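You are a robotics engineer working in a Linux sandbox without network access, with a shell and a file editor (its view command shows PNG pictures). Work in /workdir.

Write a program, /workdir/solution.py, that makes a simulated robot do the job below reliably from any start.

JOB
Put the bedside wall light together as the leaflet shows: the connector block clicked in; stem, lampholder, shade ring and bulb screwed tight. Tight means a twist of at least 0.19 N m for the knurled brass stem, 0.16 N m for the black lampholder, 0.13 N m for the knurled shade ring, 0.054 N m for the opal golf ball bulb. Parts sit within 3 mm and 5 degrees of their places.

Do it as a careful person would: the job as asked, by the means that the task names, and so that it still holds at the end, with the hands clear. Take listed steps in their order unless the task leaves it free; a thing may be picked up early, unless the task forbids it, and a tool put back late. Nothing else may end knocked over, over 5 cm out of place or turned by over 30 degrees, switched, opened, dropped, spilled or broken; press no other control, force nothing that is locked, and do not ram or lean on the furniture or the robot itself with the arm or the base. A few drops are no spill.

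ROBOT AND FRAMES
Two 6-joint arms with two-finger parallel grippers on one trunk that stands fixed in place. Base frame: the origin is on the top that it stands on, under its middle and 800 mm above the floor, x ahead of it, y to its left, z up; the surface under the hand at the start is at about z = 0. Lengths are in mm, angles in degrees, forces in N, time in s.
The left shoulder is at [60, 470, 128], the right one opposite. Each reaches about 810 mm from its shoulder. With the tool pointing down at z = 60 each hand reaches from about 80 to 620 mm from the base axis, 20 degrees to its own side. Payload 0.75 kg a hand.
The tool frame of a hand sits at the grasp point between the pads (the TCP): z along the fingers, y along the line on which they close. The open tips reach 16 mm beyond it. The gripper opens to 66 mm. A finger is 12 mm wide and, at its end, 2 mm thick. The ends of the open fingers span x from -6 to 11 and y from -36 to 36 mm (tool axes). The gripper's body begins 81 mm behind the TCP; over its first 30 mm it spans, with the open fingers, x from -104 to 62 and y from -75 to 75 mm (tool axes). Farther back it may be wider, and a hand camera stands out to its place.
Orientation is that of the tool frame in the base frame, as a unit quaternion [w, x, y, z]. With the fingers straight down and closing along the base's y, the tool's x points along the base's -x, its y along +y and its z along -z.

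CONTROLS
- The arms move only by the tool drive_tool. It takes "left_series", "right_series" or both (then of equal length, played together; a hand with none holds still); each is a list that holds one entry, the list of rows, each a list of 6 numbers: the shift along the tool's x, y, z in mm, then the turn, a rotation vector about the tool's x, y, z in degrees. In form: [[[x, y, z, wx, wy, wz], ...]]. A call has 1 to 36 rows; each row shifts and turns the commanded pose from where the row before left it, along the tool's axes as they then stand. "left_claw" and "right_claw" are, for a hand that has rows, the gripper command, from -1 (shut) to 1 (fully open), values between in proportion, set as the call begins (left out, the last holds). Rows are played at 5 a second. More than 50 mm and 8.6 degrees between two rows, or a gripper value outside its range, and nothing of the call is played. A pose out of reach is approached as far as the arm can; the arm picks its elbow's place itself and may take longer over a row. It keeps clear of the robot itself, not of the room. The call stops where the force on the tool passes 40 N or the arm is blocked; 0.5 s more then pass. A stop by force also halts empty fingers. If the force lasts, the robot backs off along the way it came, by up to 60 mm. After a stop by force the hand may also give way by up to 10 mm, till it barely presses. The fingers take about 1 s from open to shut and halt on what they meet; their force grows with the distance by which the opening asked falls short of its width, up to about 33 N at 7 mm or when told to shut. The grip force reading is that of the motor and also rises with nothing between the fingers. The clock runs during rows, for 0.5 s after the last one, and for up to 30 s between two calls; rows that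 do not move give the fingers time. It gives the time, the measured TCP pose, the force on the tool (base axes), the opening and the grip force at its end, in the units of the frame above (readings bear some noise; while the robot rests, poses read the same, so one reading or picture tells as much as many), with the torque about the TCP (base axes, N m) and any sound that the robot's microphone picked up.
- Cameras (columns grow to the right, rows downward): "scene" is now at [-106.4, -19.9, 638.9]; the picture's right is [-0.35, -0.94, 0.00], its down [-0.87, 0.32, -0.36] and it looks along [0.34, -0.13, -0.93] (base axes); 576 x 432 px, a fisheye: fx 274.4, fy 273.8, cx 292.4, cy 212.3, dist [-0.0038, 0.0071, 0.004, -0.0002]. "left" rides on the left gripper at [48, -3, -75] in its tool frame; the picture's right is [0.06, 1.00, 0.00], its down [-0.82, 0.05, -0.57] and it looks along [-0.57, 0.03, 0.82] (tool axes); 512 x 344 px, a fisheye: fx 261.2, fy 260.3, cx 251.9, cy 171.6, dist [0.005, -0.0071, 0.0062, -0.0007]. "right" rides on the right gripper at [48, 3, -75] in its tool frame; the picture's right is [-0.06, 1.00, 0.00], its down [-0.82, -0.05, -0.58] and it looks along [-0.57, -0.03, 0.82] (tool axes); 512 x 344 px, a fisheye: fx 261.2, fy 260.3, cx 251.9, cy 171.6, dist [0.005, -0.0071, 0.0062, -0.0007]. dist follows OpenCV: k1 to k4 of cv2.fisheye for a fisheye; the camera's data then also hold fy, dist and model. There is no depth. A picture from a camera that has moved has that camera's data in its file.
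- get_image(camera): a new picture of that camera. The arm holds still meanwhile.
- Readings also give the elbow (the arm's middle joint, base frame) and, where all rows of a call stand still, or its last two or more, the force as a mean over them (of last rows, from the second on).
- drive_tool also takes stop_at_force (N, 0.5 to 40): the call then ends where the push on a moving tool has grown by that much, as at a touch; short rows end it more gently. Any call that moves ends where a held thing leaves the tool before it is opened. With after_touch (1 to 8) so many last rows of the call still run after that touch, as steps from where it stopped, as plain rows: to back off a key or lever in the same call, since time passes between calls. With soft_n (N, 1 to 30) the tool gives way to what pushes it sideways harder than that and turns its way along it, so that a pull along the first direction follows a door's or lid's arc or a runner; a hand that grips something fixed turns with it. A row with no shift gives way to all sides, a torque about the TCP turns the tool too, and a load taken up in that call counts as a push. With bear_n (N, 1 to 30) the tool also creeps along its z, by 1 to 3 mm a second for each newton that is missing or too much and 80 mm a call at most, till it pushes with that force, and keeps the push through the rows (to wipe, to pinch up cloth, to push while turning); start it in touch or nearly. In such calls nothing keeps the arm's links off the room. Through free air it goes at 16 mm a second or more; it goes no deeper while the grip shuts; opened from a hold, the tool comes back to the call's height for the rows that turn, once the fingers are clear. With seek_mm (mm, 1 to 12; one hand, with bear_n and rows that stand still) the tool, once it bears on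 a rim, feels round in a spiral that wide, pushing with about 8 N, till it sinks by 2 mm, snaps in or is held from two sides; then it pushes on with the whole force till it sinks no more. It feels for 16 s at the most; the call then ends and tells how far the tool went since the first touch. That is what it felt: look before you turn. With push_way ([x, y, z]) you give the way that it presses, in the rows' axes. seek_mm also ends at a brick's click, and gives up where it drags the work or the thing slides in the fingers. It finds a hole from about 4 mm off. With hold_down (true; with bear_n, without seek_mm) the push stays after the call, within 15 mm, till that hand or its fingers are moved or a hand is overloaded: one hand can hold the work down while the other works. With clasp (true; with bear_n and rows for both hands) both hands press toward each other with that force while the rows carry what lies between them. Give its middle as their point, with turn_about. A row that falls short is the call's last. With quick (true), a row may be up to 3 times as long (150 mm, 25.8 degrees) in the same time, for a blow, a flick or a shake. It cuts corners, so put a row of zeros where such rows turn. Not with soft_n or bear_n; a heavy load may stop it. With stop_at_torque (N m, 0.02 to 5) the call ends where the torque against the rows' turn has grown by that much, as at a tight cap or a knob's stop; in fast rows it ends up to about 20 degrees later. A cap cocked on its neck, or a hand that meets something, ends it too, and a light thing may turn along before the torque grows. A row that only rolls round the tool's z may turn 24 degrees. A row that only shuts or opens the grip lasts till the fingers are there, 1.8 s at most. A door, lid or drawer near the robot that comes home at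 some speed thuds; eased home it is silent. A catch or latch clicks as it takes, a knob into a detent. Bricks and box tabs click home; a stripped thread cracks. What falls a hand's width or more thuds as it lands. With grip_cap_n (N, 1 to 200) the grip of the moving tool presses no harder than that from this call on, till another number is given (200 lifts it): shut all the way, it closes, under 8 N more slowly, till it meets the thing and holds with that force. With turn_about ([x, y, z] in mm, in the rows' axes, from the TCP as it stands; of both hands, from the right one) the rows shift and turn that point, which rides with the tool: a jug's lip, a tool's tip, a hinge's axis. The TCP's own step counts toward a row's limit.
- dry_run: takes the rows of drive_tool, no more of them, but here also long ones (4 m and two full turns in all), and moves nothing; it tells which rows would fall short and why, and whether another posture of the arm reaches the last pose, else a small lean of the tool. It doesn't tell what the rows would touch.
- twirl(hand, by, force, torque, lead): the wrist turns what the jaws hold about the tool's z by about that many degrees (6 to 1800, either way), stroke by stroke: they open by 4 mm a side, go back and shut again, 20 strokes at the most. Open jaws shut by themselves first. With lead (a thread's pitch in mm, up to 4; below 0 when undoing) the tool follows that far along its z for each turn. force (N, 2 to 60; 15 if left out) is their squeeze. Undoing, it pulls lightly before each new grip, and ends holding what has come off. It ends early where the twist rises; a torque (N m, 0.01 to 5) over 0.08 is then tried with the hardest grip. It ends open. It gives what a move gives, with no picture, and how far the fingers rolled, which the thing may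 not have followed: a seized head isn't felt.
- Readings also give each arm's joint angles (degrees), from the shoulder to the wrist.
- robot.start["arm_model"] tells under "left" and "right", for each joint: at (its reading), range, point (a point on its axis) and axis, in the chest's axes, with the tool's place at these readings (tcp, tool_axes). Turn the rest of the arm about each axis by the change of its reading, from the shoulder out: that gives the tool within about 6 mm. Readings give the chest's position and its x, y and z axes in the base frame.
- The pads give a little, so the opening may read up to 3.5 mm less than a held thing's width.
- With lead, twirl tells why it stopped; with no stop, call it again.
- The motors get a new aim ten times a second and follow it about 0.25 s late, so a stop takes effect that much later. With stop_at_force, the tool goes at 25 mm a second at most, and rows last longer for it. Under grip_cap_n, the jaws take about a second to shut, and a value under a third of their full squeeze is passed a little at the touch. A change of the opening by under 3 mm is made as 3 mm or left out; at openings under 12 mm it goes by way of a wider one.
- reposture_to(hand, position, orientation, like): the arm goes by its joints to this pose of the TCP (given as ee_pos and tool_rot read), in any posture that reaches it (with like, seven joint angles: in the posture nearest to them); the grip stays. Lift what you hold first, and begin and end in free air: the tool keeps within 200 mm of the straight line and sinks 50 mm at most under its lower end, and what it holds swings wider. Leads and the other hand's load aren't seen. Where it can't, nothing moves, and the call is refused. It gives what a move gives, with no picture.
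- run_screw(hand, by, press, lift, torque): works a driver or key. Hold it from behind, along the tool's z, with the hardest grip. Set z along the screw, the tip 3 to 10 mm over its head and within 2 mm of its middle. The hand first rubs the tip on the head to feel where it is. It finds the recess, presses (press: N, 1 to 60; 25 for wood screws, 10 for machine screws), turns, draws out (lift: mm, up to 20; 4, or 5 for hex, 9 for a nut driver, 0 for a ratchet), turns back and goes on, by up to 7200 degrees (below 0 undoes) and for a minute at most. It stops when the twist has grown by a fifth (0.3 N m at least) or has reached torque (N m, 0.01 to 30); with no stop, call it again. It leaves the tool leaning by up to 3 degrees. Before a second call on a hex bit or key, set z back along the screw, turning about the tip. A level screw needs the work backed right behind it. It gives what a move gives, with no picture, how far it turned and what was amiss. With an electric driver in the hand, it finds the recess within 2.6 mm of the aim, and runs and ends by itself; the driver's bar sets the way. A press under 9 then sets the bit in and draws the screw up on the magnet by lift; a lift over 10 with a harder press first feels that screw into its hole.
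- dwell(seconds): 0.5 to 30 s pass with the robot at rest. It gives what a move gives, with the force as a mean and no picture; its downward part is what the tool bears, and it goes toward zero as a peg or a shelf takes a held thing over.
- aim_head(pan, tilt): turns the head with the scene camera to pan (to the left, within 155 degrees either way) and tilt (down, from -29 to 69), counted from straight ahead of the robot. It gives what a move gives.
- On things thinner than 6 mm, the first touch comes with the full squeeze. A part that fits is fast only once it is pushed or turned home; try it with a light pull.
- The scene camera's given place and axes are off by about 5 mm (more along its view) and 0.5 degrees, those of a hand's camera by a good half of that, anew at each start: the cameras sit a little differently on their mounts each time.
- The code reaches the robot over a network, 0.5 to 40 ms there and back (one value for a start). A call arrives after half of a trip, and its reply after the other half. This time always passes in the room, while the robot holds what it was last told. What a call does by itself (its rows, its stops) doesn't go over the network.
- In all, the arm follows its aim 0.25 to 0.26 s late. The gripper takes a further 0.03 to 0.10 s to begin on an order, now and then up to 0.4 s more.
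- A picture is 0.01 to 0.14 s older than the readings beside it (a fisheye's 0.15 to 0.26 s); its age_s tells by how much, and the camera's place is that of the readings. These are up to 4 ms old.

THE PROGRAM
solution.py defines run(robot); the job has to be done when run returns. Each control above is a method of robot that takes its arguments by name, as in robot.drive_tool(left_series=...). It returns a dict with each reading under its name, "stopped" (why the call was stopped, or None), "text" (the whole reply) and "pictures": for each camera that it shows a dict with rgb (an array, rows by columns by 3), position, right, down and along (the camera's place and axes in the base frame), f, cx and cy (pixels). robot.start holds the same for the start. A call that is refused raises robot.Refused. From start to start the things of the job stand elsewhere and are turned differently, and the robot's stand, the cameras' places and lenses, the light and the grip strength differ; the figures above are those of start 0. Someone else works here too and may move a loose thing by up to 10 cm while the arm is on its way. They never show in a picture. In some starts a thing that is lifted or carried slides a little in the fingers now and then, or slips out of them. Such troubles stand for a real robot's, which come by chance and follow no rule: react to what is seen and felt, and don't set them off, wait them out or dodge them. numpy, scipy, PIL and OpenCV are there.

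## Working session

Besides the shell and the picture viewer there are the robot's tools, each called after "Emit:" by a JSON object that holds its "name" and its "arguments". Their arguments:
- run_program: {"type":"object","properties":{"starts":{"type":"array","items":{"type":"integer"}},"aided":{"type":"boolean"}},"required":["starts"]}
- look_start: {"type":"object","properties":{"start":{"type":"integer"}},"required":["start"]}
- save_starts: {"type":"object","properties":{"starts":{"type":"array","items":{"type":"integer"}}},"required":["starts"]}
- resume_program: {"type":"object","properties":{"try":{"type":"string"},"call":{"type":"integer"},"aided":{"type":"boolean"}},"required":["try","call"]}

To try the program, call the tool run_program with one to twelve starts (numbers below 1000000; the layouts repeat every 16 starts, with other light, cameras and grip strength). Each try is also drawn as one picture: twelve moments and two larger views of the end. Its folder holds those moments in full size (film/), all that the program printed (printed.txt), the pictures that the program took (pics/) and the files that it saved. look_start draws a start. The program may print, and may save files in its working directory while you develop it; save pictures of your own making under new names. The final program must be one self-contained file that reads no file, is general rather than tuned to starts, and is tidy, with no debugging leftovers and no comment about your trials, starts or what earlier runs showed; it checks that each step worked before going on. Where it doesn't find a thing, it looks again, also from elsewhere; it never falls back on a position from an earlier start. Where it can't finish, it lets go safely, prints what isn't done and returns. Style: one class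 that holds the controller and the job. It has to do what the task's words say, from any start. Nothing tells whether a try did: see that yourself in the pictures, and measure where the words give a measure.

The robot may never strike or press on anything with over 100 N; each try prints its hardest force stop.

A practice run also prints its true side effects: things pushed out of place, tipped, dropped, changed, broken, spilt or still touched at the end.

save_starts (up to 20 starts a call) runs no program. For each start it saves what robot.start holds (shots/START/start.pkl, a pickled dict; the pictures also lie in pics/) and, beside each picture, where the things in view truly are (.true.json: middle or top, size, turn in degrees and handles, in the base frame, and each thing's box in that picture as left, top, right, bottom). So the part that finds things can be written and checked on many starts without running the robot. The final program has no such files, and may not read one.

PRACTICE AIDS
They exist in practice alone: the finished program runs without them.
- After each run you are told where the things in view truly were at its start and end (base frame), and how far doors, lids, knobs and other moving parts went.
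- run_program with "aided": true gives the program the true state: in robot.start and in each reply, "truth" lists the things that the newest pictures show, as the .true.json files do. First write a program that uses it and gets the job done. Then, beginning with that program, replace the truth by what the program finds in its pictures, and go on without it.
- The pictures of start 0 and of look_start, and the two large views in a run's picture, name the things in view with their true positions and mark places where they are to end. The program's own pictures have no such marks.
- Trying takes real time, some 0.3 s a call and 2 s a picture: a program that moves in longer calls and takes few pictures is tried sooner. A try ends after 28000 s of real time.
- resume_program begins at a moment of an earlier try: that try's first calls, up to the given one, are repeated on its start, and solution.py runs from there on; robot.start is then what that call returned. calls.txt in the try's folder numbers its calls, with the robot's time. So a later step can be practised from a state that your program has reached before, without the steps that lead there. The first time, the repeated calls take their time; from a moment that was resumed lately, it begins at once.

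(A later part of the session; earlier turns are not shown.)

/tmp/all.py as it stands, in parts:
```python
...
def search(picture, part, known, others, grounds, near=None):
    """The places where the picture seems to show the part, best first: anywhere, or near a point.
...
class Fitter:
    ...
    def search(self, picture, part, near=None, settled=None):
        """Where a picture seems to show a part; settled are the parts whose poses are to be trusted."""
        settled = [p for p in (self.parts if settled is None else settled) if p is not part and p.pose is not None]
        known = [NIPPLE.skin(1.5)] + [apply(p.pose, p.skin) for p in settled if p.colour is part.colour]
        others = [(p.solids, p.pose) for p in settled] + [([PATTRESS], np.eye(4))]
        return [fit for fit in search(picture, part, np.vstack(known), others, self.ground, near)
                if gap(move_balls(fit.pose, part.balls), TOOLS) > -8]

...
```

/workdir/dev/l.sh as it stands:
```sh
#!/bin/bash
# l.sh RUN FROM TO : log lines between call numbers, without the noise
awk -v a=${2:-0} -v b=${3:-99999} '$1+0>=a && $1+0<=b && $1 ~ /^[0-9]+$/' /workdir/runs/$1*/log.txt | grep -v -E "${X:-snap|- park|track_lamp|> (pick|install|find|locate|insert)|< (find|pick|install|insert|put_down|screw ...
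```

```bash
cd /workdir; cat > dev/bias.py <<'E'
import re,glob,sys,collections,numpy as np
np.set_printoptions(precision=2,suppress=True)
A=collections.defaultdict(list)
for pat in sys.argv[1:]:
  for f in glob.glob(f'/workdir/runs/{pat}*/log.txt'):
    for l in open(f):
        m=re.search(r'< (locate|inspect) True (.*?): mine \[(.*?)\] t([\d.]+) ERR \[(.*?)\] t(\d+)',l)
        if m: A[(m[1],m[2],'up' if int(m[6])<20 else 'ly')].append([float(x) for x in m[5].split()]+[float(m[4])-int(m[6]),float(m[3].split()[2])])
for k in sorted(A):
    a=np.array(A[k]); print(k,len(a),'med',np.median(a,0),'mad*1.5',1.5*np.median(abs(a-np.median(a,0)),0),'max',abs(a[:,:4]).max(0))
E
python3 dev/bias.py 026 028; X="park|survey|MARK|track|withdraw|release|recover|shut|> (find|locate|pick|insert|install)" dev/l.sh 028_start24 672 745 | grep -v "  fit" | cut -c1-150 | head -50
```

```text
('inspect', 'brass cover', 'up') 16 med [-0.3  0.7  0.8  0.6 43.8] mad*1.5 [0.45 0.3  0.23 0.38 0.22] max [0.9 1.2 1.1 1.6]
('inspect', 'bulb', 'up') 22 med [ -0.4   -0.2    0.85   0.5  174.35] mad*1.5 [0.3  0.23 0.67 0.3  6.15] max [0.9 0.8 1.5 1.4]
('inspect', 'connector block', 'up') 17 med [-0.2  0.1  1.4  0.6 40.4] mad*1.5 [0.15 0.15 0.15 0.3  0.15] max [0.6 0.4 1.7 1.3]
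('inspect', 'cup', 'up') 15 med [ -0.3   0.2   0.8   0.3 104.8] mad*1.5 [0.6  0.45 0.3  0.   0.3 ] max [1.1 1.3 1.2 0.7]
('inspect', 'lampholder', 'up') 20 med [ -0.6    0.15   1.85   0.8  125.85] mad*1.5 [0.52 0.75 0.82 0.3  0.82] max [1.8 3.3 3.6 2.2]
('inspect', 'shade', 'up') 15 med [  0.1   0.6   0.6   0.6 132.6] mad*1.5 [0.6  0.75 0.6  0.15 0.6 ] max [1.7 1.7 1.8 0.8]
('inspect', 'shade ring', 'up') 15 med [ -0.2   0.1  -0.6   0.9 128.4] mad*1.5 [0.45 0.3  0.3  0.3  0.3 ] max [0.9 0.9 1.  1.3]
('inspect', 'stem', 'up') 16 med [-0.3  -0.1   1.    1.   84.05] mad*1.5 [0.38 0.38 0.52 0.45 0.53] max [0.9 0.7 1.7 2. ]
('locate', 'brass cover', 'up') 18 med [-0.55  0.2   0.35  0.   25.35] mad*1.5 [0.52 0.3  0.22 0.   0.23] max [1.8 0.9 0.6 4.7]
('locate', 'bulb', 'ly') 21 med [-1.  -0.7  0.5  0.4 30.5] mad*1.5 [3.3  1.5  0.75 0.45 3.9 ] max [11.3  5.7  6.9 29.1]
('locate', 'connector block', 'up') 16 med [-0.6   0.05  0.65  0.   19.65] mad*1.5 [0.3  0.38 0.45 0.   0.45] max [1.9 1.2 1.9 6.7]
('locate', 'cup', 'up') 16 med [-0.1  0.2  0.2  0.  20.2] mad*1.5 [1.35 1.2  0.38 0.   0.38] max [2.3 2.4 0.6 0. ]
('locate', 'lampholder', 'ly') 21 med [-0.5  0.7  1.4 -0.2 32.4] mad*1.5 [1.8  1.05 0.45 0.75 0.6 ] max [2.7 3.1 2.3 0.8]
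('locate', 'lampholder', 'up') 16 med [-1.   0.5  2.4  0.2 39.4] mad*1.5 [0.75 1.05 0.45 0.3  0.45] max [1.7 1.5 3.4 0.6]
('locate', 'shade', 'up') 17 med [-0.9 -0.2 -0.6  0.  24.4] mad*1.5 [0.9  0.75 0.15 0.   0.15] max [24.1  5.2  1.1  1. ]
('locate', 'shade ring', 'ly') 3 med [ 0.   1.6 -0.3 -0.3 16.1] mad*1.5 [1.65 2.25 0.6  0.   0.  ] max [3.  3.1 0.9 0.3]
('locate', 'shade ring', 'up') 13 med [ 0.1 -0.3 -0.7  0.  18.3] mad*1.5 [0.75 0.75 0.15 0.   0.15] max [1.8 1.3 1.2 0. ]
('locate', 'stem', 'ly') 18 med [-0.1   0.45  0.15 -0.8  25.  ] mad*1.5 [0.6  0.83 0.9  1.43 0.75] max [1.  1.3 1.2 2.5]
('locate', 'stem', 'up') 16 med [-0.3  0.3 -0.4  0.  39.6] mad*1.5 [0.45 0.45 0.15 0.   0.15] max [0.8 1.6 0.8 0. ]
 672 1315 < screw [l [-3.1 -0.0 203.8] t1 r-164 o65.7 F[-2.7 5.0 -1.3] tw-0.01] 
 672 1315 > inspect lampholder
 674 1318 . snap left [-94.8 5.8 243.4] SIGHT sd [3.0 2.0] [15.0 -4.9] False
 676 1320 . snap left [-25.1 45.0 199.9] SIGHT sd [3.0 1.9] [15.3 -5.6] True
 678 1326 . snap left [-61.2 100.2 220.0] sd [3.0 1.9] [15.3 -5.6] True
 678 1326 fit lampholder <[0.0 0.0 99.0] t0.0 h0> -> <[-0.9 -2.9 98.5] t2.9 h-0> 0.22 of 145
 678 1326 fit lampholder <[0.0 0.0 103.0] t0.0 h0> -> <[4.0 -2.3 99.3] t4.0 h0> 0.18 of 146
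 678 1326 fit lampholder <[0.0 0.0 107.0] t0.0 h0> -> <[0.5 -0.5 104.6] t2.4 h0> 0.16 of 180
 678 1326 fit lampholder <[0.0 0.0 111.0] t0.0 h0> -> <[-1.2 -0.3 112.8] t0.7 h0> 0.15 of 191
 678 1326 < inspect False lampholder: mine [0.0 0.0 127.5] t0.0 ERR [0.0 0.0 3.5] t0 y144 
 682 1336 . snap left [30.0 31.1 184.2] SIGHT sd [3.0 1.9] [15.3 -5.6] True
 682 1336 < locate False lampholder: mine [63.5 9.1 36.9] t0.1 ERR [63.5 9.1 -87.1] t0 y144 
 685 1343 . snap right [-148.6 -184.3 182.8] SIGHT sd [3.6 2.6] [14.8 -0.2] False
 687 1350 . snap right [-79.8 -137.2 189.1] sd [3.6 2.6] [14.8 -0.2] False
 689 1354 . snap right [-111.6 -253.6 147.3] sd [3.6 2.6] [14.8 -0.2] False
 691 1359 . snap right [-156.8 -164.1 189.8] sd [3.6 2.6] [14.8 -0.2] False
 691 1359 < locate False lampholder: mine [-119.2 -156.5 43.8] t13.3 ERR [-119.2 -156.5 -80.2] t0 y144 
 693 1362 . snap right [-76.8 -55.2 178.7] sd [3.6 2.6] [14.8 -0.2] False
 696 1371 . snap left [43.9 115.2 182.0] SIGHT sd [3.0 1.9] [15.4 -6.1] True
 696 1371 < locate False lampholder: mine [63.4 78.8 36.9] t180.0 ERR [63.4 78.8 -87.1] t0 y144 
 696 1371 > inspect lampholder
 698 1374 . snap left [-75.4 86.7 222.0] sd [3.0 1.9] [15.4 -6.1] True
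 700 1377 . snap left [-77.7 4.9 255.8] SIGHT sd [3.0 1.9] [15.3 -6.0] True
 700 1377 fit lampholder <[0.0 0.0 99.0] t0.0 h0> -> <[-0.9 1.1 99.3] t4.8 h-0> 0.18 of 154
 700 1377 fit lampholder <[0.0 0.0 103.0] t0.0 h0> -> <[1.3 -0.7 102.4] t1.9 h0> 0.19 of 175
 700 1377 fit lampholder <[0.0 0.0 107.0] t0.0 h0> -> <[0.9 -0.4 104.0] t3.5 h0> 0.18 of 181
 700 1377 fit lampholder <[0.0 0.0 111.0] t0.0 h0> -> <[-0.2 0.6 111.4] t2.2 h0> 0.22 of 187
 700 1377 < inspect False lampholder: unknown; true [0.0 0.0 124.0] 
 703 1386 . snap right [1.5 -465.3 258.2] sd [3.6 2.6] [14.8 -0.2] False
 705 1389 . snap right [-158.7 -466.7 257.9] sd [3.6 2.6] [14.8 -0.2] False
 707 1392 . snap right [8.1 -352.4 261.2] sd [3.6 2.6] [14.8 -0.2] False
 709 1395 . snap right [-126.2 -378.4 259.5] sd [3.6 2.6] [14.8 -0.2] False
 712 1401 . snap left [33.0 244.7 176.1] sd [3.0 1.9] [15.3 -6.0] True
 712 1401 < locate False lampholder: unknown; true [0.0 0.0 124.0] 
 715 1409 . snap right [9.5 -190.2 259.4] SIGHT sd [3.6 2.3] [15.0 -0.0] True
 718 1416 . snap left [-36.8 152.7 186.7] SIGHT sd [3.0 1.9] [15.2 -6.2] True
 718 1416 < locate False lampholder: unknown; true [0.0 0.0 124.0] 
 721 1422 . snap right [-127.3 -218.0 259.5] sd [3.6 2.3] [15.0 -0.0] True
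 724 1429 . snap left [29.7 265.8 135.6] sd [3.0 1.9] [15.2 -6.2] True
 724 1429 < locate False lampholder: unknown; true [0.0 0.0 124.0] 
 726 1433 . snap left [35.2 57.5 262.1] SIGHT sd [3.0 1.9] [15.2 -6.2] True
 728 1436 . snap left [-38.6 -4.3 224.5] SIGHT sd [3.0 1.9] [15.4 -6.2] True
 730 1441 . snap left [97.4 -8.8 169.6] sd [3.0 1.9] [15.4 -6.2] True
 730 1441 < locate False lampholder: unknown; true [0.0 0.0 124.0] 
 732 1444 . snap left [-26.2 0.3 257.1] SIGHT sd [3.0 1.9] [15.2 -5.9] True
 734 1447 . snap left [127.2 194.4 257.0] sd [3.0 1.9] [15.2 -5.9] True
 737 1454 . snap right [-169.9 -262.9 165.2] sd [3.6 2.3] [15.0 -0.0] True
 737 1454 < locate False lampholder: unknown; true [0.0 0.0 124.0] 
 740 1459 . snap left [-124.7 217.4 257.1] sd [3.0 1.9] [15.2 -5.9] True
 742 1463 . snap left [2.8 307.8 258.1] sd [3.0 1.9] [15.2 -5.9] True
```

```bash
cd /workdir && ls && wc -l src/*.py && cat src/p_job.py
```

```text
__pycache__
b.sh
dev
good_v1.py
pics
runs
shots
solution.py
src
start0
   86 src/a_geom.py
  275 src/b_vision.py
  179 src/c_arm.py
  149 src/d_shapes.py
   88 src/e_room.py
   56 src/f_sight.py
  196 src/g_search.py
  149 src/m_motion.py
  235 src/n_look.py
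  195 src/o_handle.py
  249 src/p_job.py
    4 src/z_run.py
 1861 total

    # ------------------------------------------------------------- fitting

    def on_lamp(self, part):
        """Whether the part is on its post or in its socket, at whatever height."""
        offset = part.pose[:3, 3] - part.seat[:3, 3]
        return np.hypot(*offset[:2]) < 6 and -4 < offset[2] < part.entry + 2 and tilt_of(part.pose) < 25

    def peck(self, arm, part, end, offset):
        """Tries the held part at an offset from its axis; tells whether it went in."""
        mouth = shift(*offset, part.entry) @ end
        self.hover(arm, shift(z=2.5) @ mouth)
        for depth in (min(5, part.bite + 3), part.bite + 4.5):
            self.lower(arm, shift(z=-depth) @ mouth)
            if part.watched:
                self.measure_held(arm, True)
            sunk = mouth[2, 3] - part.pose[2, 3]
            if not 1 < sunk < part.bite:
                break
        self.touched()
        return sunk >= part.bite

    def insert(self, arm, part, end):
        """Lowers the held part over its post or into its socket; where it lands on the rim, tries round about."""
        self.carry(arm, shift(z=part.above) @ end)
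        if part.watched:
            self.measure_held(arm, True)
        for count, offset in enumerate(PECKS):
            if count or part.watched or part is self.cover:
                self.check_hold(arm, self.slide(arm, shift(*offset, part.entry + 6) @ end @ inv(arm.grip), .2))
                self.measure_held(arm, part.watched)
            if self.peck(arm, part, end, offset):
                self.park(self.other(arm))
                return end if part.watched else pose(np.r_[part.pose[:2, 3], end[2, 3]], end[:3, :3])
        raise RuntimeError('it does not go in')

    def press(self, arm):
        """Presses straight down from where the hand is, ever harder; tells whether something clicked."""
        for force in range(10, 45, 4):
            torques = force / 1000 * np.degrees(-self.tool(arm)[2, :3] @ joint_slopes(arm, arm.q)[:3])
            goal = arm.q + torques / STIFFNESS - lag(arm, arm.q, np.clip(torques, -1, 1))
            if not self.send(arm, paced(arm, [arm.command, goal], .2) + [goal]) or self.clicked():
                break
        return self.clicked()

    def clicked(self):
        return any('snap' in sound or 'click' in sound for sound in self.sounds)

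    def click_in(self, part):
        """Presses the block, which lies between its clips, home with the shut fingertips."""
        moves = self.narrow(self.moves(part, part.holds[:1]), part.pose, 0)
        demand(moves, 'no hand can press it')
        arm, tool = moves[0].arm, moves[0].poses[0] @ shift(z=2 * part.middle[2]) @ pose(R=DOWN) @ shift(-4, 0, -16.5)
        self.track_lamp(arm)
        self.travel(arm, motor_angles(arm, shift(z=BACK) @ tool))
        self.spread(arm, 0)
        self.settle(arm, shift(z=5) @ tool)
        self.slide(arm, shift(z=-1) @ tool, .1, free=False)
        part.secured = self.press(arm)
        self.withdraw(arm)
        self.touched()
        demand(part.secured, 'it does not click in')

    def wound_back(self, arm, tool):
        """The tool's pose, turned about the lamp's axis to where a clockwise stroke begins."""
        for _ in range(2):
            tool = turn(z=arm.sense * motor_angles(arm, tool)[5] + STROKE / 2) @ tool
        return tool

    def stroke(self, arm, part, push):
        """Turns the part clockwise in a light grip as far as the wrist goes; tells whether it met its seat."""
        thread, start = part.thread, arm.q[5]
        self.slide(arm, shift(z=-push - thread.pitch / 2) @ self.tool(arm), .2, still=0, free=False)
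        pace = 7 if part.pose[2, 3] - part.seat[2, 3] < thread.pitch + 2 else 15
        free = self.roll(arm, min(STROKE / 2, arm.sense * arm.command[5] + 35 * pace), pace, stop_at_torque=thread.snug)
        part.pose = shift(z=max(part.seat[2, 3], part.pose[2, 3] - thread.pitch * abs(arm.q[5] - start) / 360))
        self.touched()
        demand(self.holding(arm), 'the fingers slid off it')
        return not free

    def tighten(self, arm, part, twist):
        """Turns on slowly in a firm grip; tells whether the twist rose by that much."""
        self.shut(arm, part.squeeze)
        free = self.roll(arm, arm.sense * arm.command[5] + 28, .8, stop_at_torque=twist)
        demand(self.holding(arm), 'the fingers slid off it')
        return not free and 'torque' in self.reply['stopped']

    def regrip(self, arm, part):
        """Opens the hand, turns it back round a part that is on its thread, and takes that anew."""
        hold = part.thread.hold
        self.release(arm, 12)
        demand(self.roll(arm, -STROKE / 2, 23.5, still=3), 'the hand met something')
        fit = self.fit_part(part, [self.snap(arm)], part.pose, (.5, .5, 2.5, 1, 1, .1))
        if fit.share > .45:
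            part.pose = shift(z=max(part.seat[2, 3], (part.pose[2, 3] + fit.pose[2, 3]) / 2))
        self.settle(arm, self.wound_back(arm, part.pose @ hold.tool), .8, 4)
        self.shut(arm, part.thread.squeeze)
        arm.width = hold.width
        demand(self.holding(arm), 'it is no longer on its thread')

    def reach_thread(self, part):
        """Brings an open hand down round a part that stands on its thread; gives that arm."""
        hold = part.thread.hold
        moves = self.narrow(self.moves(part, [hold]), shift(z=part.pose[2, 3]), 0)
        demand(moves, 'no hand can turn it')
        arm = moves[0].arm
        self.track_lamp(arm)
        grasp = apply(part.pose, (0, 0, apply(hold.tool, (0, 0, 5))[2]))
        tool = self.wound_back(arm, shift(z=part.pose[2, 3]) @ hold.tool)
        self.travel(arm, motor_angles(arm, shift(*grasp[:2], BACK) @ tool))
        self.spread(arm, moves[0].opening)
        self.settle(arm, shift(*grasp[:2], 24) @ tool, 1.2)
        demand(self.slide(arm, shift(*grasp[:2]) @ tool, .15), 'the fingers met something')
        self.shut(arm, part.thread.squeeze)
        arm.width = hold.width
        demand(self.holding(arm), 'it is no longer on its thread')
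        self.slide(arm, tool, .1, free=False)
        part.pose = shift(z=part.pose[2, 3])
        return arm

    def screw(self, arm, part):
        """Screws the part that the hand grips down stroke by stroke, till it is tight."""
        thread, arm.held, snug = part.thread, None, False
        twists = [1.15 * thread.tight + .04, 1.1 * thread.tight + .02]
        if np.hypot(*self.tool(arm)[:2, 3]) > 1.8 or tilt_of(self.tool(arm)) < 177.5:
            self.regrip(arm, part)
        for count in range(int(part.entry / thread.pitch) + 8):
            if self.stroke(arm, part, .3 if count else 2):
                self.regrip(arm, part)
                part.secured = self.tighten(arm, part, twists[snug])
                snug = True
            if part.secured:
                break
            self.regrip(arm, part)
        self.release(arm, 12)
        self.withdraw(arm)
        demand(part.secured, 'it does not get tight')

    def install(self, move):
        """Fits the part that the hand holds."""
        arm, part, end = move.arm, move.part, move.end
        turning = part.thread is not None and move.hold is part.thread.hold
        if turning:
            end = self.wound_back(arm, end @ inv(arm.grip)) @ arm.grip
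        self.sounds = []
        end = self.insert(arm, part, end)
        if not turning or part.pose[2, 3] > end[2, 3] + 10:
            self.lower(arm, shift(z=6.5 if turning else 4.5 if part.thread else -1.5) @ end)
        if turning:
            self.shut(arm, part.thread.squeeze)
            self.screw(arm, part)
        else:
            part.secured = part is self.block and self.press(arm)
            self.release(arm)
            self.withdraw(arm)
        self.touched()

    def inspect(self, part):
        """Measures from two sides how a part sits on the lamp; tells whether it is there."""
        middle, pictures = apply(part.seat, part.middle), []
        for _ in range(4):
            picture = self.look_at(middle, 125 + part.radius, tilts=(20, 35, 50), across=True,
                                   unlike=[picture.pose[:3, 3] for picture in pictures])
            demand(picture, 'its seat can not be seen')
            if not picture.arm.sighted:
                self.track_lamp(picture.arm)
                picture.pose = true_tool(picture.arm, picture.q) @ true_mount(picture.arm)
            pictures.append(picture)
            if len(pictures) > 1:
                fit = max((self.fit_part(part, pictures[-2:], shift(z=z) @ part.seat, (2, 2, 3, 4, 4, 4))
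                           for z in np.linspace(0, part.entry, 4)), key=lambda f: f.merit)
                if not .25 < fit.share < .5:
                    break
        fit = reaimed(part, pictures[-2:], fit, self.screens(part), 45)
        if fit.share > .4:
            part.pose = fit.pose
        return fit.share > .4 and self.on_lamp(part)

    def seated(self, part):
        miss = apply(part.pose, part.middle) - apply(part.seat, part.middle)
        turned = rot_vector(part.seat[:3, :3].T @ part.pose[:3, :3])
        return np.linalg.norm(miss) < 2.7 and np.linalg.norm(turned[:2 if part.round else 3]) < 4.5

    def recover(self, move):
        """Gets the hands empty and clear after a setback; what is held goes back where it was taken."""
        for arm in self.arms:
            if arm.held:
                try:
                    self.check_hold(arm, self.slide(arm, shift(z=arm.held.above) @ self.tool(arm), .2))
                    self.put_down(arm, move.start)
                except (RuntimeError, self.robot.Refused):
                    arm.held = None
            if not arm.parked and (arm.opening < 64 or self.clearance(arm, [arm.q], self.bodies(), hand_balls(66)) < 12):
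                arm.width = max(arm.opening, 10)
                self.release(arm)
                self.withdraw(arm)

    def fit(self, part):
        """Gets one part onto the lamp, trying anew after setbacks."""
        setbacks, move = 0, None
        for _ in range(24):
            try:
                if part.pose is None or not self.on_lamp(part) or not self.inspect(part):
                    part.secured = False
                    self.find(part)
                if self.seated(part) and (part.secured or not part.thread and part is not self.block):
                    part.fitted, self.landmarks = True, part.landmarks
                    part.pose = part.seat if part.thread else part.pose
                    return
                part.secured = False
                if part.thread and self.on_lamp(part):
                    self.screw(self.reach_thread(part), part)
                    continue
                if part is self.block and self.seated(part):
                    self.click_in(part)
                    continue
                move = self.choose_move(part)
                for arm in (self.other(move.arm), move.arm)[not part.watched:] if move.final else ():
                    self.track_lamp(arm)
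                self.pick(move)
                if move.final:
                    self.install(move)
                else:
                    self.put_down(move.arm, move.end)
            except (RuntimeError, self.robot.Refused) as trouble:
                setbacks += 1
                print(f'{part.name}: {trouble}')
                self.recover(move)
                if setbacks == 8:
                    break
        raise RuntimeError(f'the {part.name} could not be fitted')

    def work(self):
        try:
            self.find_bench()
            self.survey()
            self.learn_arms()
            for part in self.parts:
                self.fit(part)
                print(f'{part.name}: fitted')
        except (RuntimeError, self.robot.Refused) as trouble:
            print(f'Stopped: {trouble}.')
        for arm in self.arms:
            try:
                self.park(arm)
            except (RuntimeError, self.robot.Refused) as trouble:
                print(f'The {arm.hand} arm is not parked: {trouble}.')
        undone = [part.name for part in self.parts if not part.fitted]
        print('Not done: ' + ', '.join(undone) + '.' if undone else 'The wall light is put together.')
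```

```bash
cd /workdir && cat src/d_shapes.py src/e_room.py
```

```text
# ------------------------------------------------------------------- bench

# The bench's frame has its origin on the table under the middle of the pattress.
MAT_TOP, PLATE_TOP, NIPPLE_TOP, COVER_TOP = 12., 32.1, 67.5, 56.
BOARD = box((-140, -360, 0), (140, 360, MAT_TOP), MAT, step=10)
PATTRESS = box((-45.3, -80.35, MAT_TOP), (45.3, 80.35, 30.5), OAK, fillet=3.5)
PLATE = box((-23.65, -54.95, 31.6), (23.65, 54.95, PLATE_TOP), STEEL, step=3)
NIPPLE = lathed([(0, 32), (4.3, 32), (4.3, 51), (4.75, 51.5), (4.75, NIPPLE_TOP), (0, NIPPLE_TOP)], BRASS, step=2)
BENCH = [BOARD, PATTRESS, PLATE, NIPPLE]

# What stands out of the shade: the lampholder's barrel, and later that with the ring on it.
CROWN = [(13.6, 148), (12.6, 149), (0, 149)]
BARREL = lathed([(0, 122), (13.6, 122)] + CROWN, DARK, step=1.5, rims={1: (NONE, NONE)})
COLLAR = lathed([(0, 123.3), (21.65, 123.3), (21.65, 135.1), (13.6, 135.1)] + CROWN, DARK, step=1.5)
CLIPS = (20.5, 47.9)
DOWN = np.diag([-1., 1., -1.])

# The corner blocks round the pattress, and the wooden stand for the bulb.
FIXTURES = [box((x, y, MAT_TOP), (x + 37, y + 37, 23)) for x in (-56, 19) for y in (-91, 54)]
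FIXTURES.append(box((37, -343, MAT_TOP), (63, -317, 28), fillet=5))


# ------------------------------------------------------------------- parts

# A colour has the look of its outline, and limits: sums that it keeps positive, with weights
# for the brightness, the redness and the yellowness beyond the mat's, and a constant.
BRASSY = Record(look=BRASS, limits=[(0, -9, 10, -1.2), (0, 15, 0, -.6)])
INKY = Record(look=BLACK, limits=[(-5, 0, 0, -2), (0, 0, -10, 2), (0, 16, 0, .8)])
MILKY = Record(look=WHITE, limits=[(8, -22, 0, -.7), (6, 0, 0, -.6), (0, 40, 0, -1)])
RUDDY = Record(look=ORANGE, limits=[(4, 16, -4.8, -4.1)])


def pinches(width, heights, tilts, spin=0., point=(2, 0, 10), cost=0.):
    """Holds across a part's middle: from above at tilt 0, else tilted about the line of the jaws.

    The point of the tool's frame comes to lie on the part's axis at each of the heights.
    """
    return [Record(tool=shift(z=height) @ turn(z=spin) @ turn(y=tilt) @ pose(R=DOWN) @ inv(pose(point)),
                   width=width, tilt=abs(tilt), slant=0, cost=cost + abs(tilt) / 15 + rank + (tilt < 0))
            for rank, height in enumerate(heights) for tilt in sorted({t * way for t in tilts for way in (-1, 1)})]


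def endwise(length):
    """Holds on the two ends of a round part."""
    return [Record(tool=shift(z=length / 2) @ turn(x=side) @ shift(-2, 0, -10), width=length, tilt=90, slant=0, cost=10)
            for side in (-90, 90)]


def make_part(name, colour, solids, seat, entry, holds, rests, odd=(), thread=None, spare=(), spins=24, squeeze=200,
              bite=3, above=None, watched=0, ball=0, landmarks=()):
    """A part's own frame has its origin in the middle of its foot, and z upward when it is fitted.

    From above, it comes straight down to its seat. It first meets the lamp at entry, and has
    gone in once it sinks by its bite. Its holds serve to fit it, and the spare ones only to move it about. It mostly lies in
    its rests, seldom in the odd ones. Where it shows badly to the hand that holds it, it is
    watched at this angle from the vertical. Where most of it is a ball, ball is the height of
    that ball's middle. Its landmarks show where the lamp is once it has been fitted.
    """
    skin = np.vstack([solid.skin(max(1.1, solids[0].radius / 32)) for solid in solids])
    coarse = np.vstack([solid.skin(11) for solid in solids])
    middle = UP * skin[:, 2].max() / 2
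    return Record(name=name, colour=colour, solids=solids, seat=seat, entry=entry, holds=holds, rests=rests,
                  odd=list(odd), thread=thread, spare=list(spare), squeeze=squeeze, bite=bite, watched=watched, ball=ball,
                  above=above or entry + 14, landmarks=BENCH[1:] + list(landmarks), round=spins > 2,
                  spins=[turn(z=360 * i / spins) for i in range(spins)], skin=skin, middle=middle,
                  radius=np.linalg.norm(skin - middle, axis=1).max(), balls=np.c_[coarse, np.zeros(len(coarse))],
                  pose=None, leads=[], taker=None, secured=False, fitted=False)


def make_thread(pitch, tight, width, height, squeeze, depth=10):
    """A thread, the twists at which it is snug and tight, and the light hold along its axis that turns it."""
    return Record(pitch=pitch, snug=min(.05, .55 * tight), tight=tight, squeeze=squeeze,
                  hold=pinches(width, [height], [0], point=(0, 0, depth))[0])


def make_parts():
    """The parts in the leaflet's order."""
    level, steep, over = (0, 15, 30, 45, 60), (15, 30, 40, 50, 60, 70), (90, 105, 120, 135, 150, 165, 180)
    arc = np.radians(np.arange(-15, 90, 15))
    globe = [(0, 19), (7.2, 19), (11, 24), (13.6, 30), (15.9, 36), (19.2, 42),
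             *zip(22.6 * np.cos(arc), 54 + 22.6 * np.sin(arc)), (0, 76.6)]
    rim = [Record(tool=shift(61, 0, 20.5) @ turn(y=tilt) @ turn(z=side) @ pose(R=DOWN) @ shift(-3, 0, -14),
                  width=3, tilt=tilt, slant=.83, cost=(60 - tilt) / 2) for tilt in (58, 55, 52) for side in (-90, 90)]
    stem, holder = make_thread(1.5, .19, 24.5, 24, 14), make_thread(1.5, .16, 27, 36, 10)
    ring, bulb = make_thread(2.2, .13, 43, 14, 7), make_thread(2.6, .054, 45, 54, 5, depth=4)
    levers = [box((x - 2.2, -7.1, 13.4), (x + 2.2, 7.1, 14.1), LEVER, step=2.5) for x in (-7, 0, 7)]
    return [
        make_part('connector block', RUDDY, [box((-12, -9, 0), (12, 9, 13.7), ORANGE, step=2)] + levers,
                  shift(0, np.mean(CLIPS), PLATE_TOP) @ turn(z=90), 5, pinches(18, (10.5, 12), level[:3]),
                  [(0, 0)], [(90, 0), (0, 90), (180, 0)], spins=2, bite=1.5,
                  spare=pinches(18, (10,), (45, 60)) + pinches(24, (11,), level, 90)
                  + pinches(18, (7,), (45, 60) + over, point=(2, 0, 15.5), cost=2)
                  + pinches(24, (7,), (45, 60) + over, 90, point=(2, 0, 15.5), cost=2)),
        make_part('brass cover', BRASSY,
                  [box((-59.8, -28, 0), (59.8, 28, 26), BRASS),
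                   lathed([(0, 25), (5.2, 25), (5.2, 26), (0, 26)], step=2, rims={2: (HOLE, HOLE)})],
                  shift(z=COVER_TOP - 26) @ turn(z=90), 12.5, pinches(56, (16,), level), [(0, 0)], spins=2,
                  above=51),
        make_part('stem', BRASSY,
                  [lathed([(0, 0), (12.1, 0), (12.1, 39.5), (4.15, 39.5), (4.15, 55), (0, 55)], BRASS, step=2,
                          rims={2: (BRASS, CREASE), 4: (BRASS, CREASE)})],
                  shift(z=COVER_TOP), 11.5, [stem.hold], [(0, 0), (0, 90)], [], stem,
                  pinches(24.5, (24,), steep) + pinches(24.5, (20, 30, 10), over[:2], cost=2) + endwise(55), bite=2),
        make_part('cup', BRASSY,
                  [lathed([(5.8, .5), (21.7, .5), (21.7, 16), (18.9, 16), (18.9, 3), (5.8, 3)], BRASS, step=2,
                          rims={3: (CREASE, CREASE)})],
                  shift(z=96), 15, pinches(44, (10.5, 12.5), level), [(0, 0)], [(0, 90), (0, 180)],
                  spare=pinches(44, (6,), over) + endwise(16)),
        make_part('lampholder', INKY,
                  [lathed([(0, 0), (14.5, 0), (14.5, 17.8), (19.5, 17.8), (19.5, 21.1), (13.3, 21.1), (13.3, 49.2),
                           (12.5, 50), (0, 50)], BLACK, step=2)],
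                  shift(z=99), 12, [holder.hold], [(0, 0), (0, 102)], [(0, 75), (0, 180)], holder,
                  pinches(27, (34, 38), steep) + pinches(39, (19.5,), (50, 60, 70) + over, cost=4) + endwise(50),
                  bite=2),
        make_part('shade', MILKY,
                  [lathed([(15.4, 0), (24, 0), (70, 21.8), (68.2, 22.1), (68.2, 24.2), (24, 1.7), (15.4, 1.7)],
                          rims={3: (NONE, WHITE), 4: (WHITE, NONE), 6: (WHITE, DARK)})],
                  shift(z=120), 29, rim, [(0, 0)], bite=6, watched=35, landmarks=[BARREL]),
        make_part('shade ring', INKY,
                  [lathed([(14.4, 1), (21.6, 1), (21.6, 12.9), (14.4, 12.9)], BLACK, step=2, rims={3: (BLACK, CREASE)})],
                  shift(z=122.2), 27, [ring.hold], [(0, 0), (0, 30)], [(0, 90)], ring,
                  pinches(43, (10, 12), level) + endwise(13), landmarks=[COLLAR]),
        make_part('bulb', MILKY,
                  [lathed(globe, OPAL, step=2), lathed([(0, 0), (3.3, 0), (6.3, 3), (6.3, 19), (0, 19)], METAL, step=2)],
                  shift(z=132), 17, [bulb.hold] + pinches(45, (54,), (15, 30, 45, 55, 65, 75, 85), point=(2, 0, 5)),
                  [(0, 73), (0, 60), (0, 92)], [], bulb, pinches(45, (54,), over[:2], point=(2, 0, 5)), squeeze=15,
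                  bite=6, watched=65, ball=54)]


def resting(part, rest, yaw, x, y, ground):
    """The part's pose when it lies in one of its rests with its middle over x, y."""
    T = shift(x, y) @ turn(z=yaw) @ turn(*rest) @ shift(*-part.middle)
    return shift(z=ground - np.min(part.skin @ T[2, :3]) - T[2, 3]) @ T


def nudged(T, pivot, x):
    """The pose T, shifted and turned about a pivot along the outer frame's axes."""
    return pose(pivot + x[:3], rot(x[3:6])) @ shift(*-pivot) @ T


def squared(part, T):
    """The same pose of a round part, spun so that its y lies level."""
    return T @ turn(z=heading(-T[2, :2])) if part.round and abs(T[2, 2]) < .995 else T


def tilt_of(T):
    return angle_between(T[:3, 2], UP)


# -------------------------------------------------------------------- room

# Sections of a finger: z, its span in x, and its span in y beyond half the opening.
FINGER = np.array([[17, -1.5, 9, 0, 2], [-20, -16, 17, 3, 16], [-50, -27, 27, 5, 26], [-62, -29, 29, 6, 26],
                   [-72, -25, 25, 6, 26], [-80, -17, 17, 6, 26], [-95, -17, 17, 6, 26]])


def finger_points(opening, levels, across=3, through=2):
    """Points of both fingers in the tool's frame, by side and level."""
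    sections = np.array([np.interp(-np.array(levels), -FINGER[:, 0], column) for column in FINGER.T]).T
    return np.array([[[(x, side * (opening / 2 + y), z) for x in np.linspace(x0, x1, across)
                       for y in np.linspace(y0, y1, through)] for z, x0, x1, y0, y1 in sections] for side in (-1, 1)])


# Balls (x, y, z, radius) round the gripper's rail, its cameras and the wrist.
HAND = np.array([(x, y, z, 5) for x in (-24, 0, 24) for y in np.linspace(-70, 70, 9) for z in (-86, -106)]
                + [(48, 0, -84, 14), (-50, 0, -132, 15), (-92, 0, -120, 26), (-82, 0, -138, 26),
                   (0, 0, -125, 32), (0, 0, -165, 34), (0, 0, -200, 38)])


def hand_balls(opening):
    fingers = finger_points(opening, (16.5, 10, 3, -5, -14, -24, -36, -50, -62, -74)).reshape(-1, 3)
    return np.vstack([np.c_[fingers, np.zeros(len(fingers))], HAND])


def move_balls(T, balls):
    return np.c_[apply(T, balls[:, :3]), balls[:, 3]]


def arm_balls(arm, q, hand):
    """Balls round the whole arm, in the bench's frame; hand holds those that ride with the tool."""
    tool, elbow, wrist = forward(arm, q + joint_faults(arm, q, arm.faults))
    links = np.vstack([np.linspace(wrist, elbow, 7)[1:], np.linspace(elbow, arm.shoulder, 5)[1:]])
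    return move_balls(true_base(arm, arm.faults), np.vstack([move_balls(tool, hand), np.c_[links, [38] * 10]]))


def gaps(balls, bodies, enough):
    """Each ball's distance from the nearest of the bodies, or enough where it is more."""
    least = np.full(len(balls), float(enough))
    for solids, T in bodies:
        local = apply(inv(T), balls[:, :3])
        for solid in solids:
            near = np.linalg.norm(local - solid.middle, axis=1) - balls[:, 3] < solid.radius + least
            if near.any():
                least[near] = np.minimum(least[near], solid.distance(local[near]) - balls[near, 3])
    return least


def gap(balls, bodies, enough=40.):
    return gaps(balls, bodies, enough).min()


def cluster(balls):
    """A solid that is made of balls."""
    middle = balls[:, :3].mean(0)
    return Record(middle=middle, radius=np.max(np.linalg.norm(balls[:, :3] - middle, axis=1) + balls[:, 3]),
                  distance=lambda p: np.min(cdist(p, balls[:, :3]) - balls[:, 3], 1))


# The space round the kit's board that the arms keep out of: the tools beyond the board's
# far side and ends, the leaflet that leans there, and the table.
TOOLS = [([box((148, -385, 0), (400, -255, 32)), box((180, -365, 0), (400, -275, 420)),
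           box((150, 240, 0), (400, 700, 260)), box((20, 385, 170), (160, 455, 245)),
           box((-20, 480, 0), (160, 700, 110)), box((-120, -760, 0), (400, -570, 190))], np.eye(4)),
         ([box((-38, -90, 0), (38, 90, 165))], shift(-24, -586) @ turn(z=30)),
         ([box((0, -250, 0), (200, 250, 340))], shift(140) @ turn(y=36))]
KEEP_OUT = TOOLS + [([box((-900, -900, -60), (900, 900, 0))], np.eye(4))]
MAST = [lathed([(0, 0), (50, 0), (50, 58), (42, 62), (42, 700), (0, 700)])]

# How far a hand stays back before a grasp, how much wider than a part it opens, and how high it lifts one.
BACK, GAPE, LIFT = 45., 16., 30.

# The offsets at which a part is tried in turn till it goes in.
PECKS = [(0, 0), (0, 0)] + [(r * np.cos(a), r * np.sin(a)) for r, count in ((1.2, 5), (2.4, 7))
                            for a in np.arange(count) * 4 * np.pi / count]

# A stroke of the wrist, in degrees.
STROKE = 330.

# The point of the tool about which a held part swings, and ways in which it may have slid.
PINCH = np.array([2., 0., 10.])
SLIDES = np.array([(x, 0, z, 0, turned, 0) for x, z, turned in ((0, 0, 0), (0, 5, 0), (0, 10, 0), (4, 0, 0), (-4, 0, 0),
                                                                (8, 2, 0), (-8, 2, 0), (0, 0, 10), (0, 0, -10))], float)

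# How far a loose part may be from a first guess of its pose, in mm and degrees.
LOOSELY = (5, 5, 5, 7, 7, 10)
```

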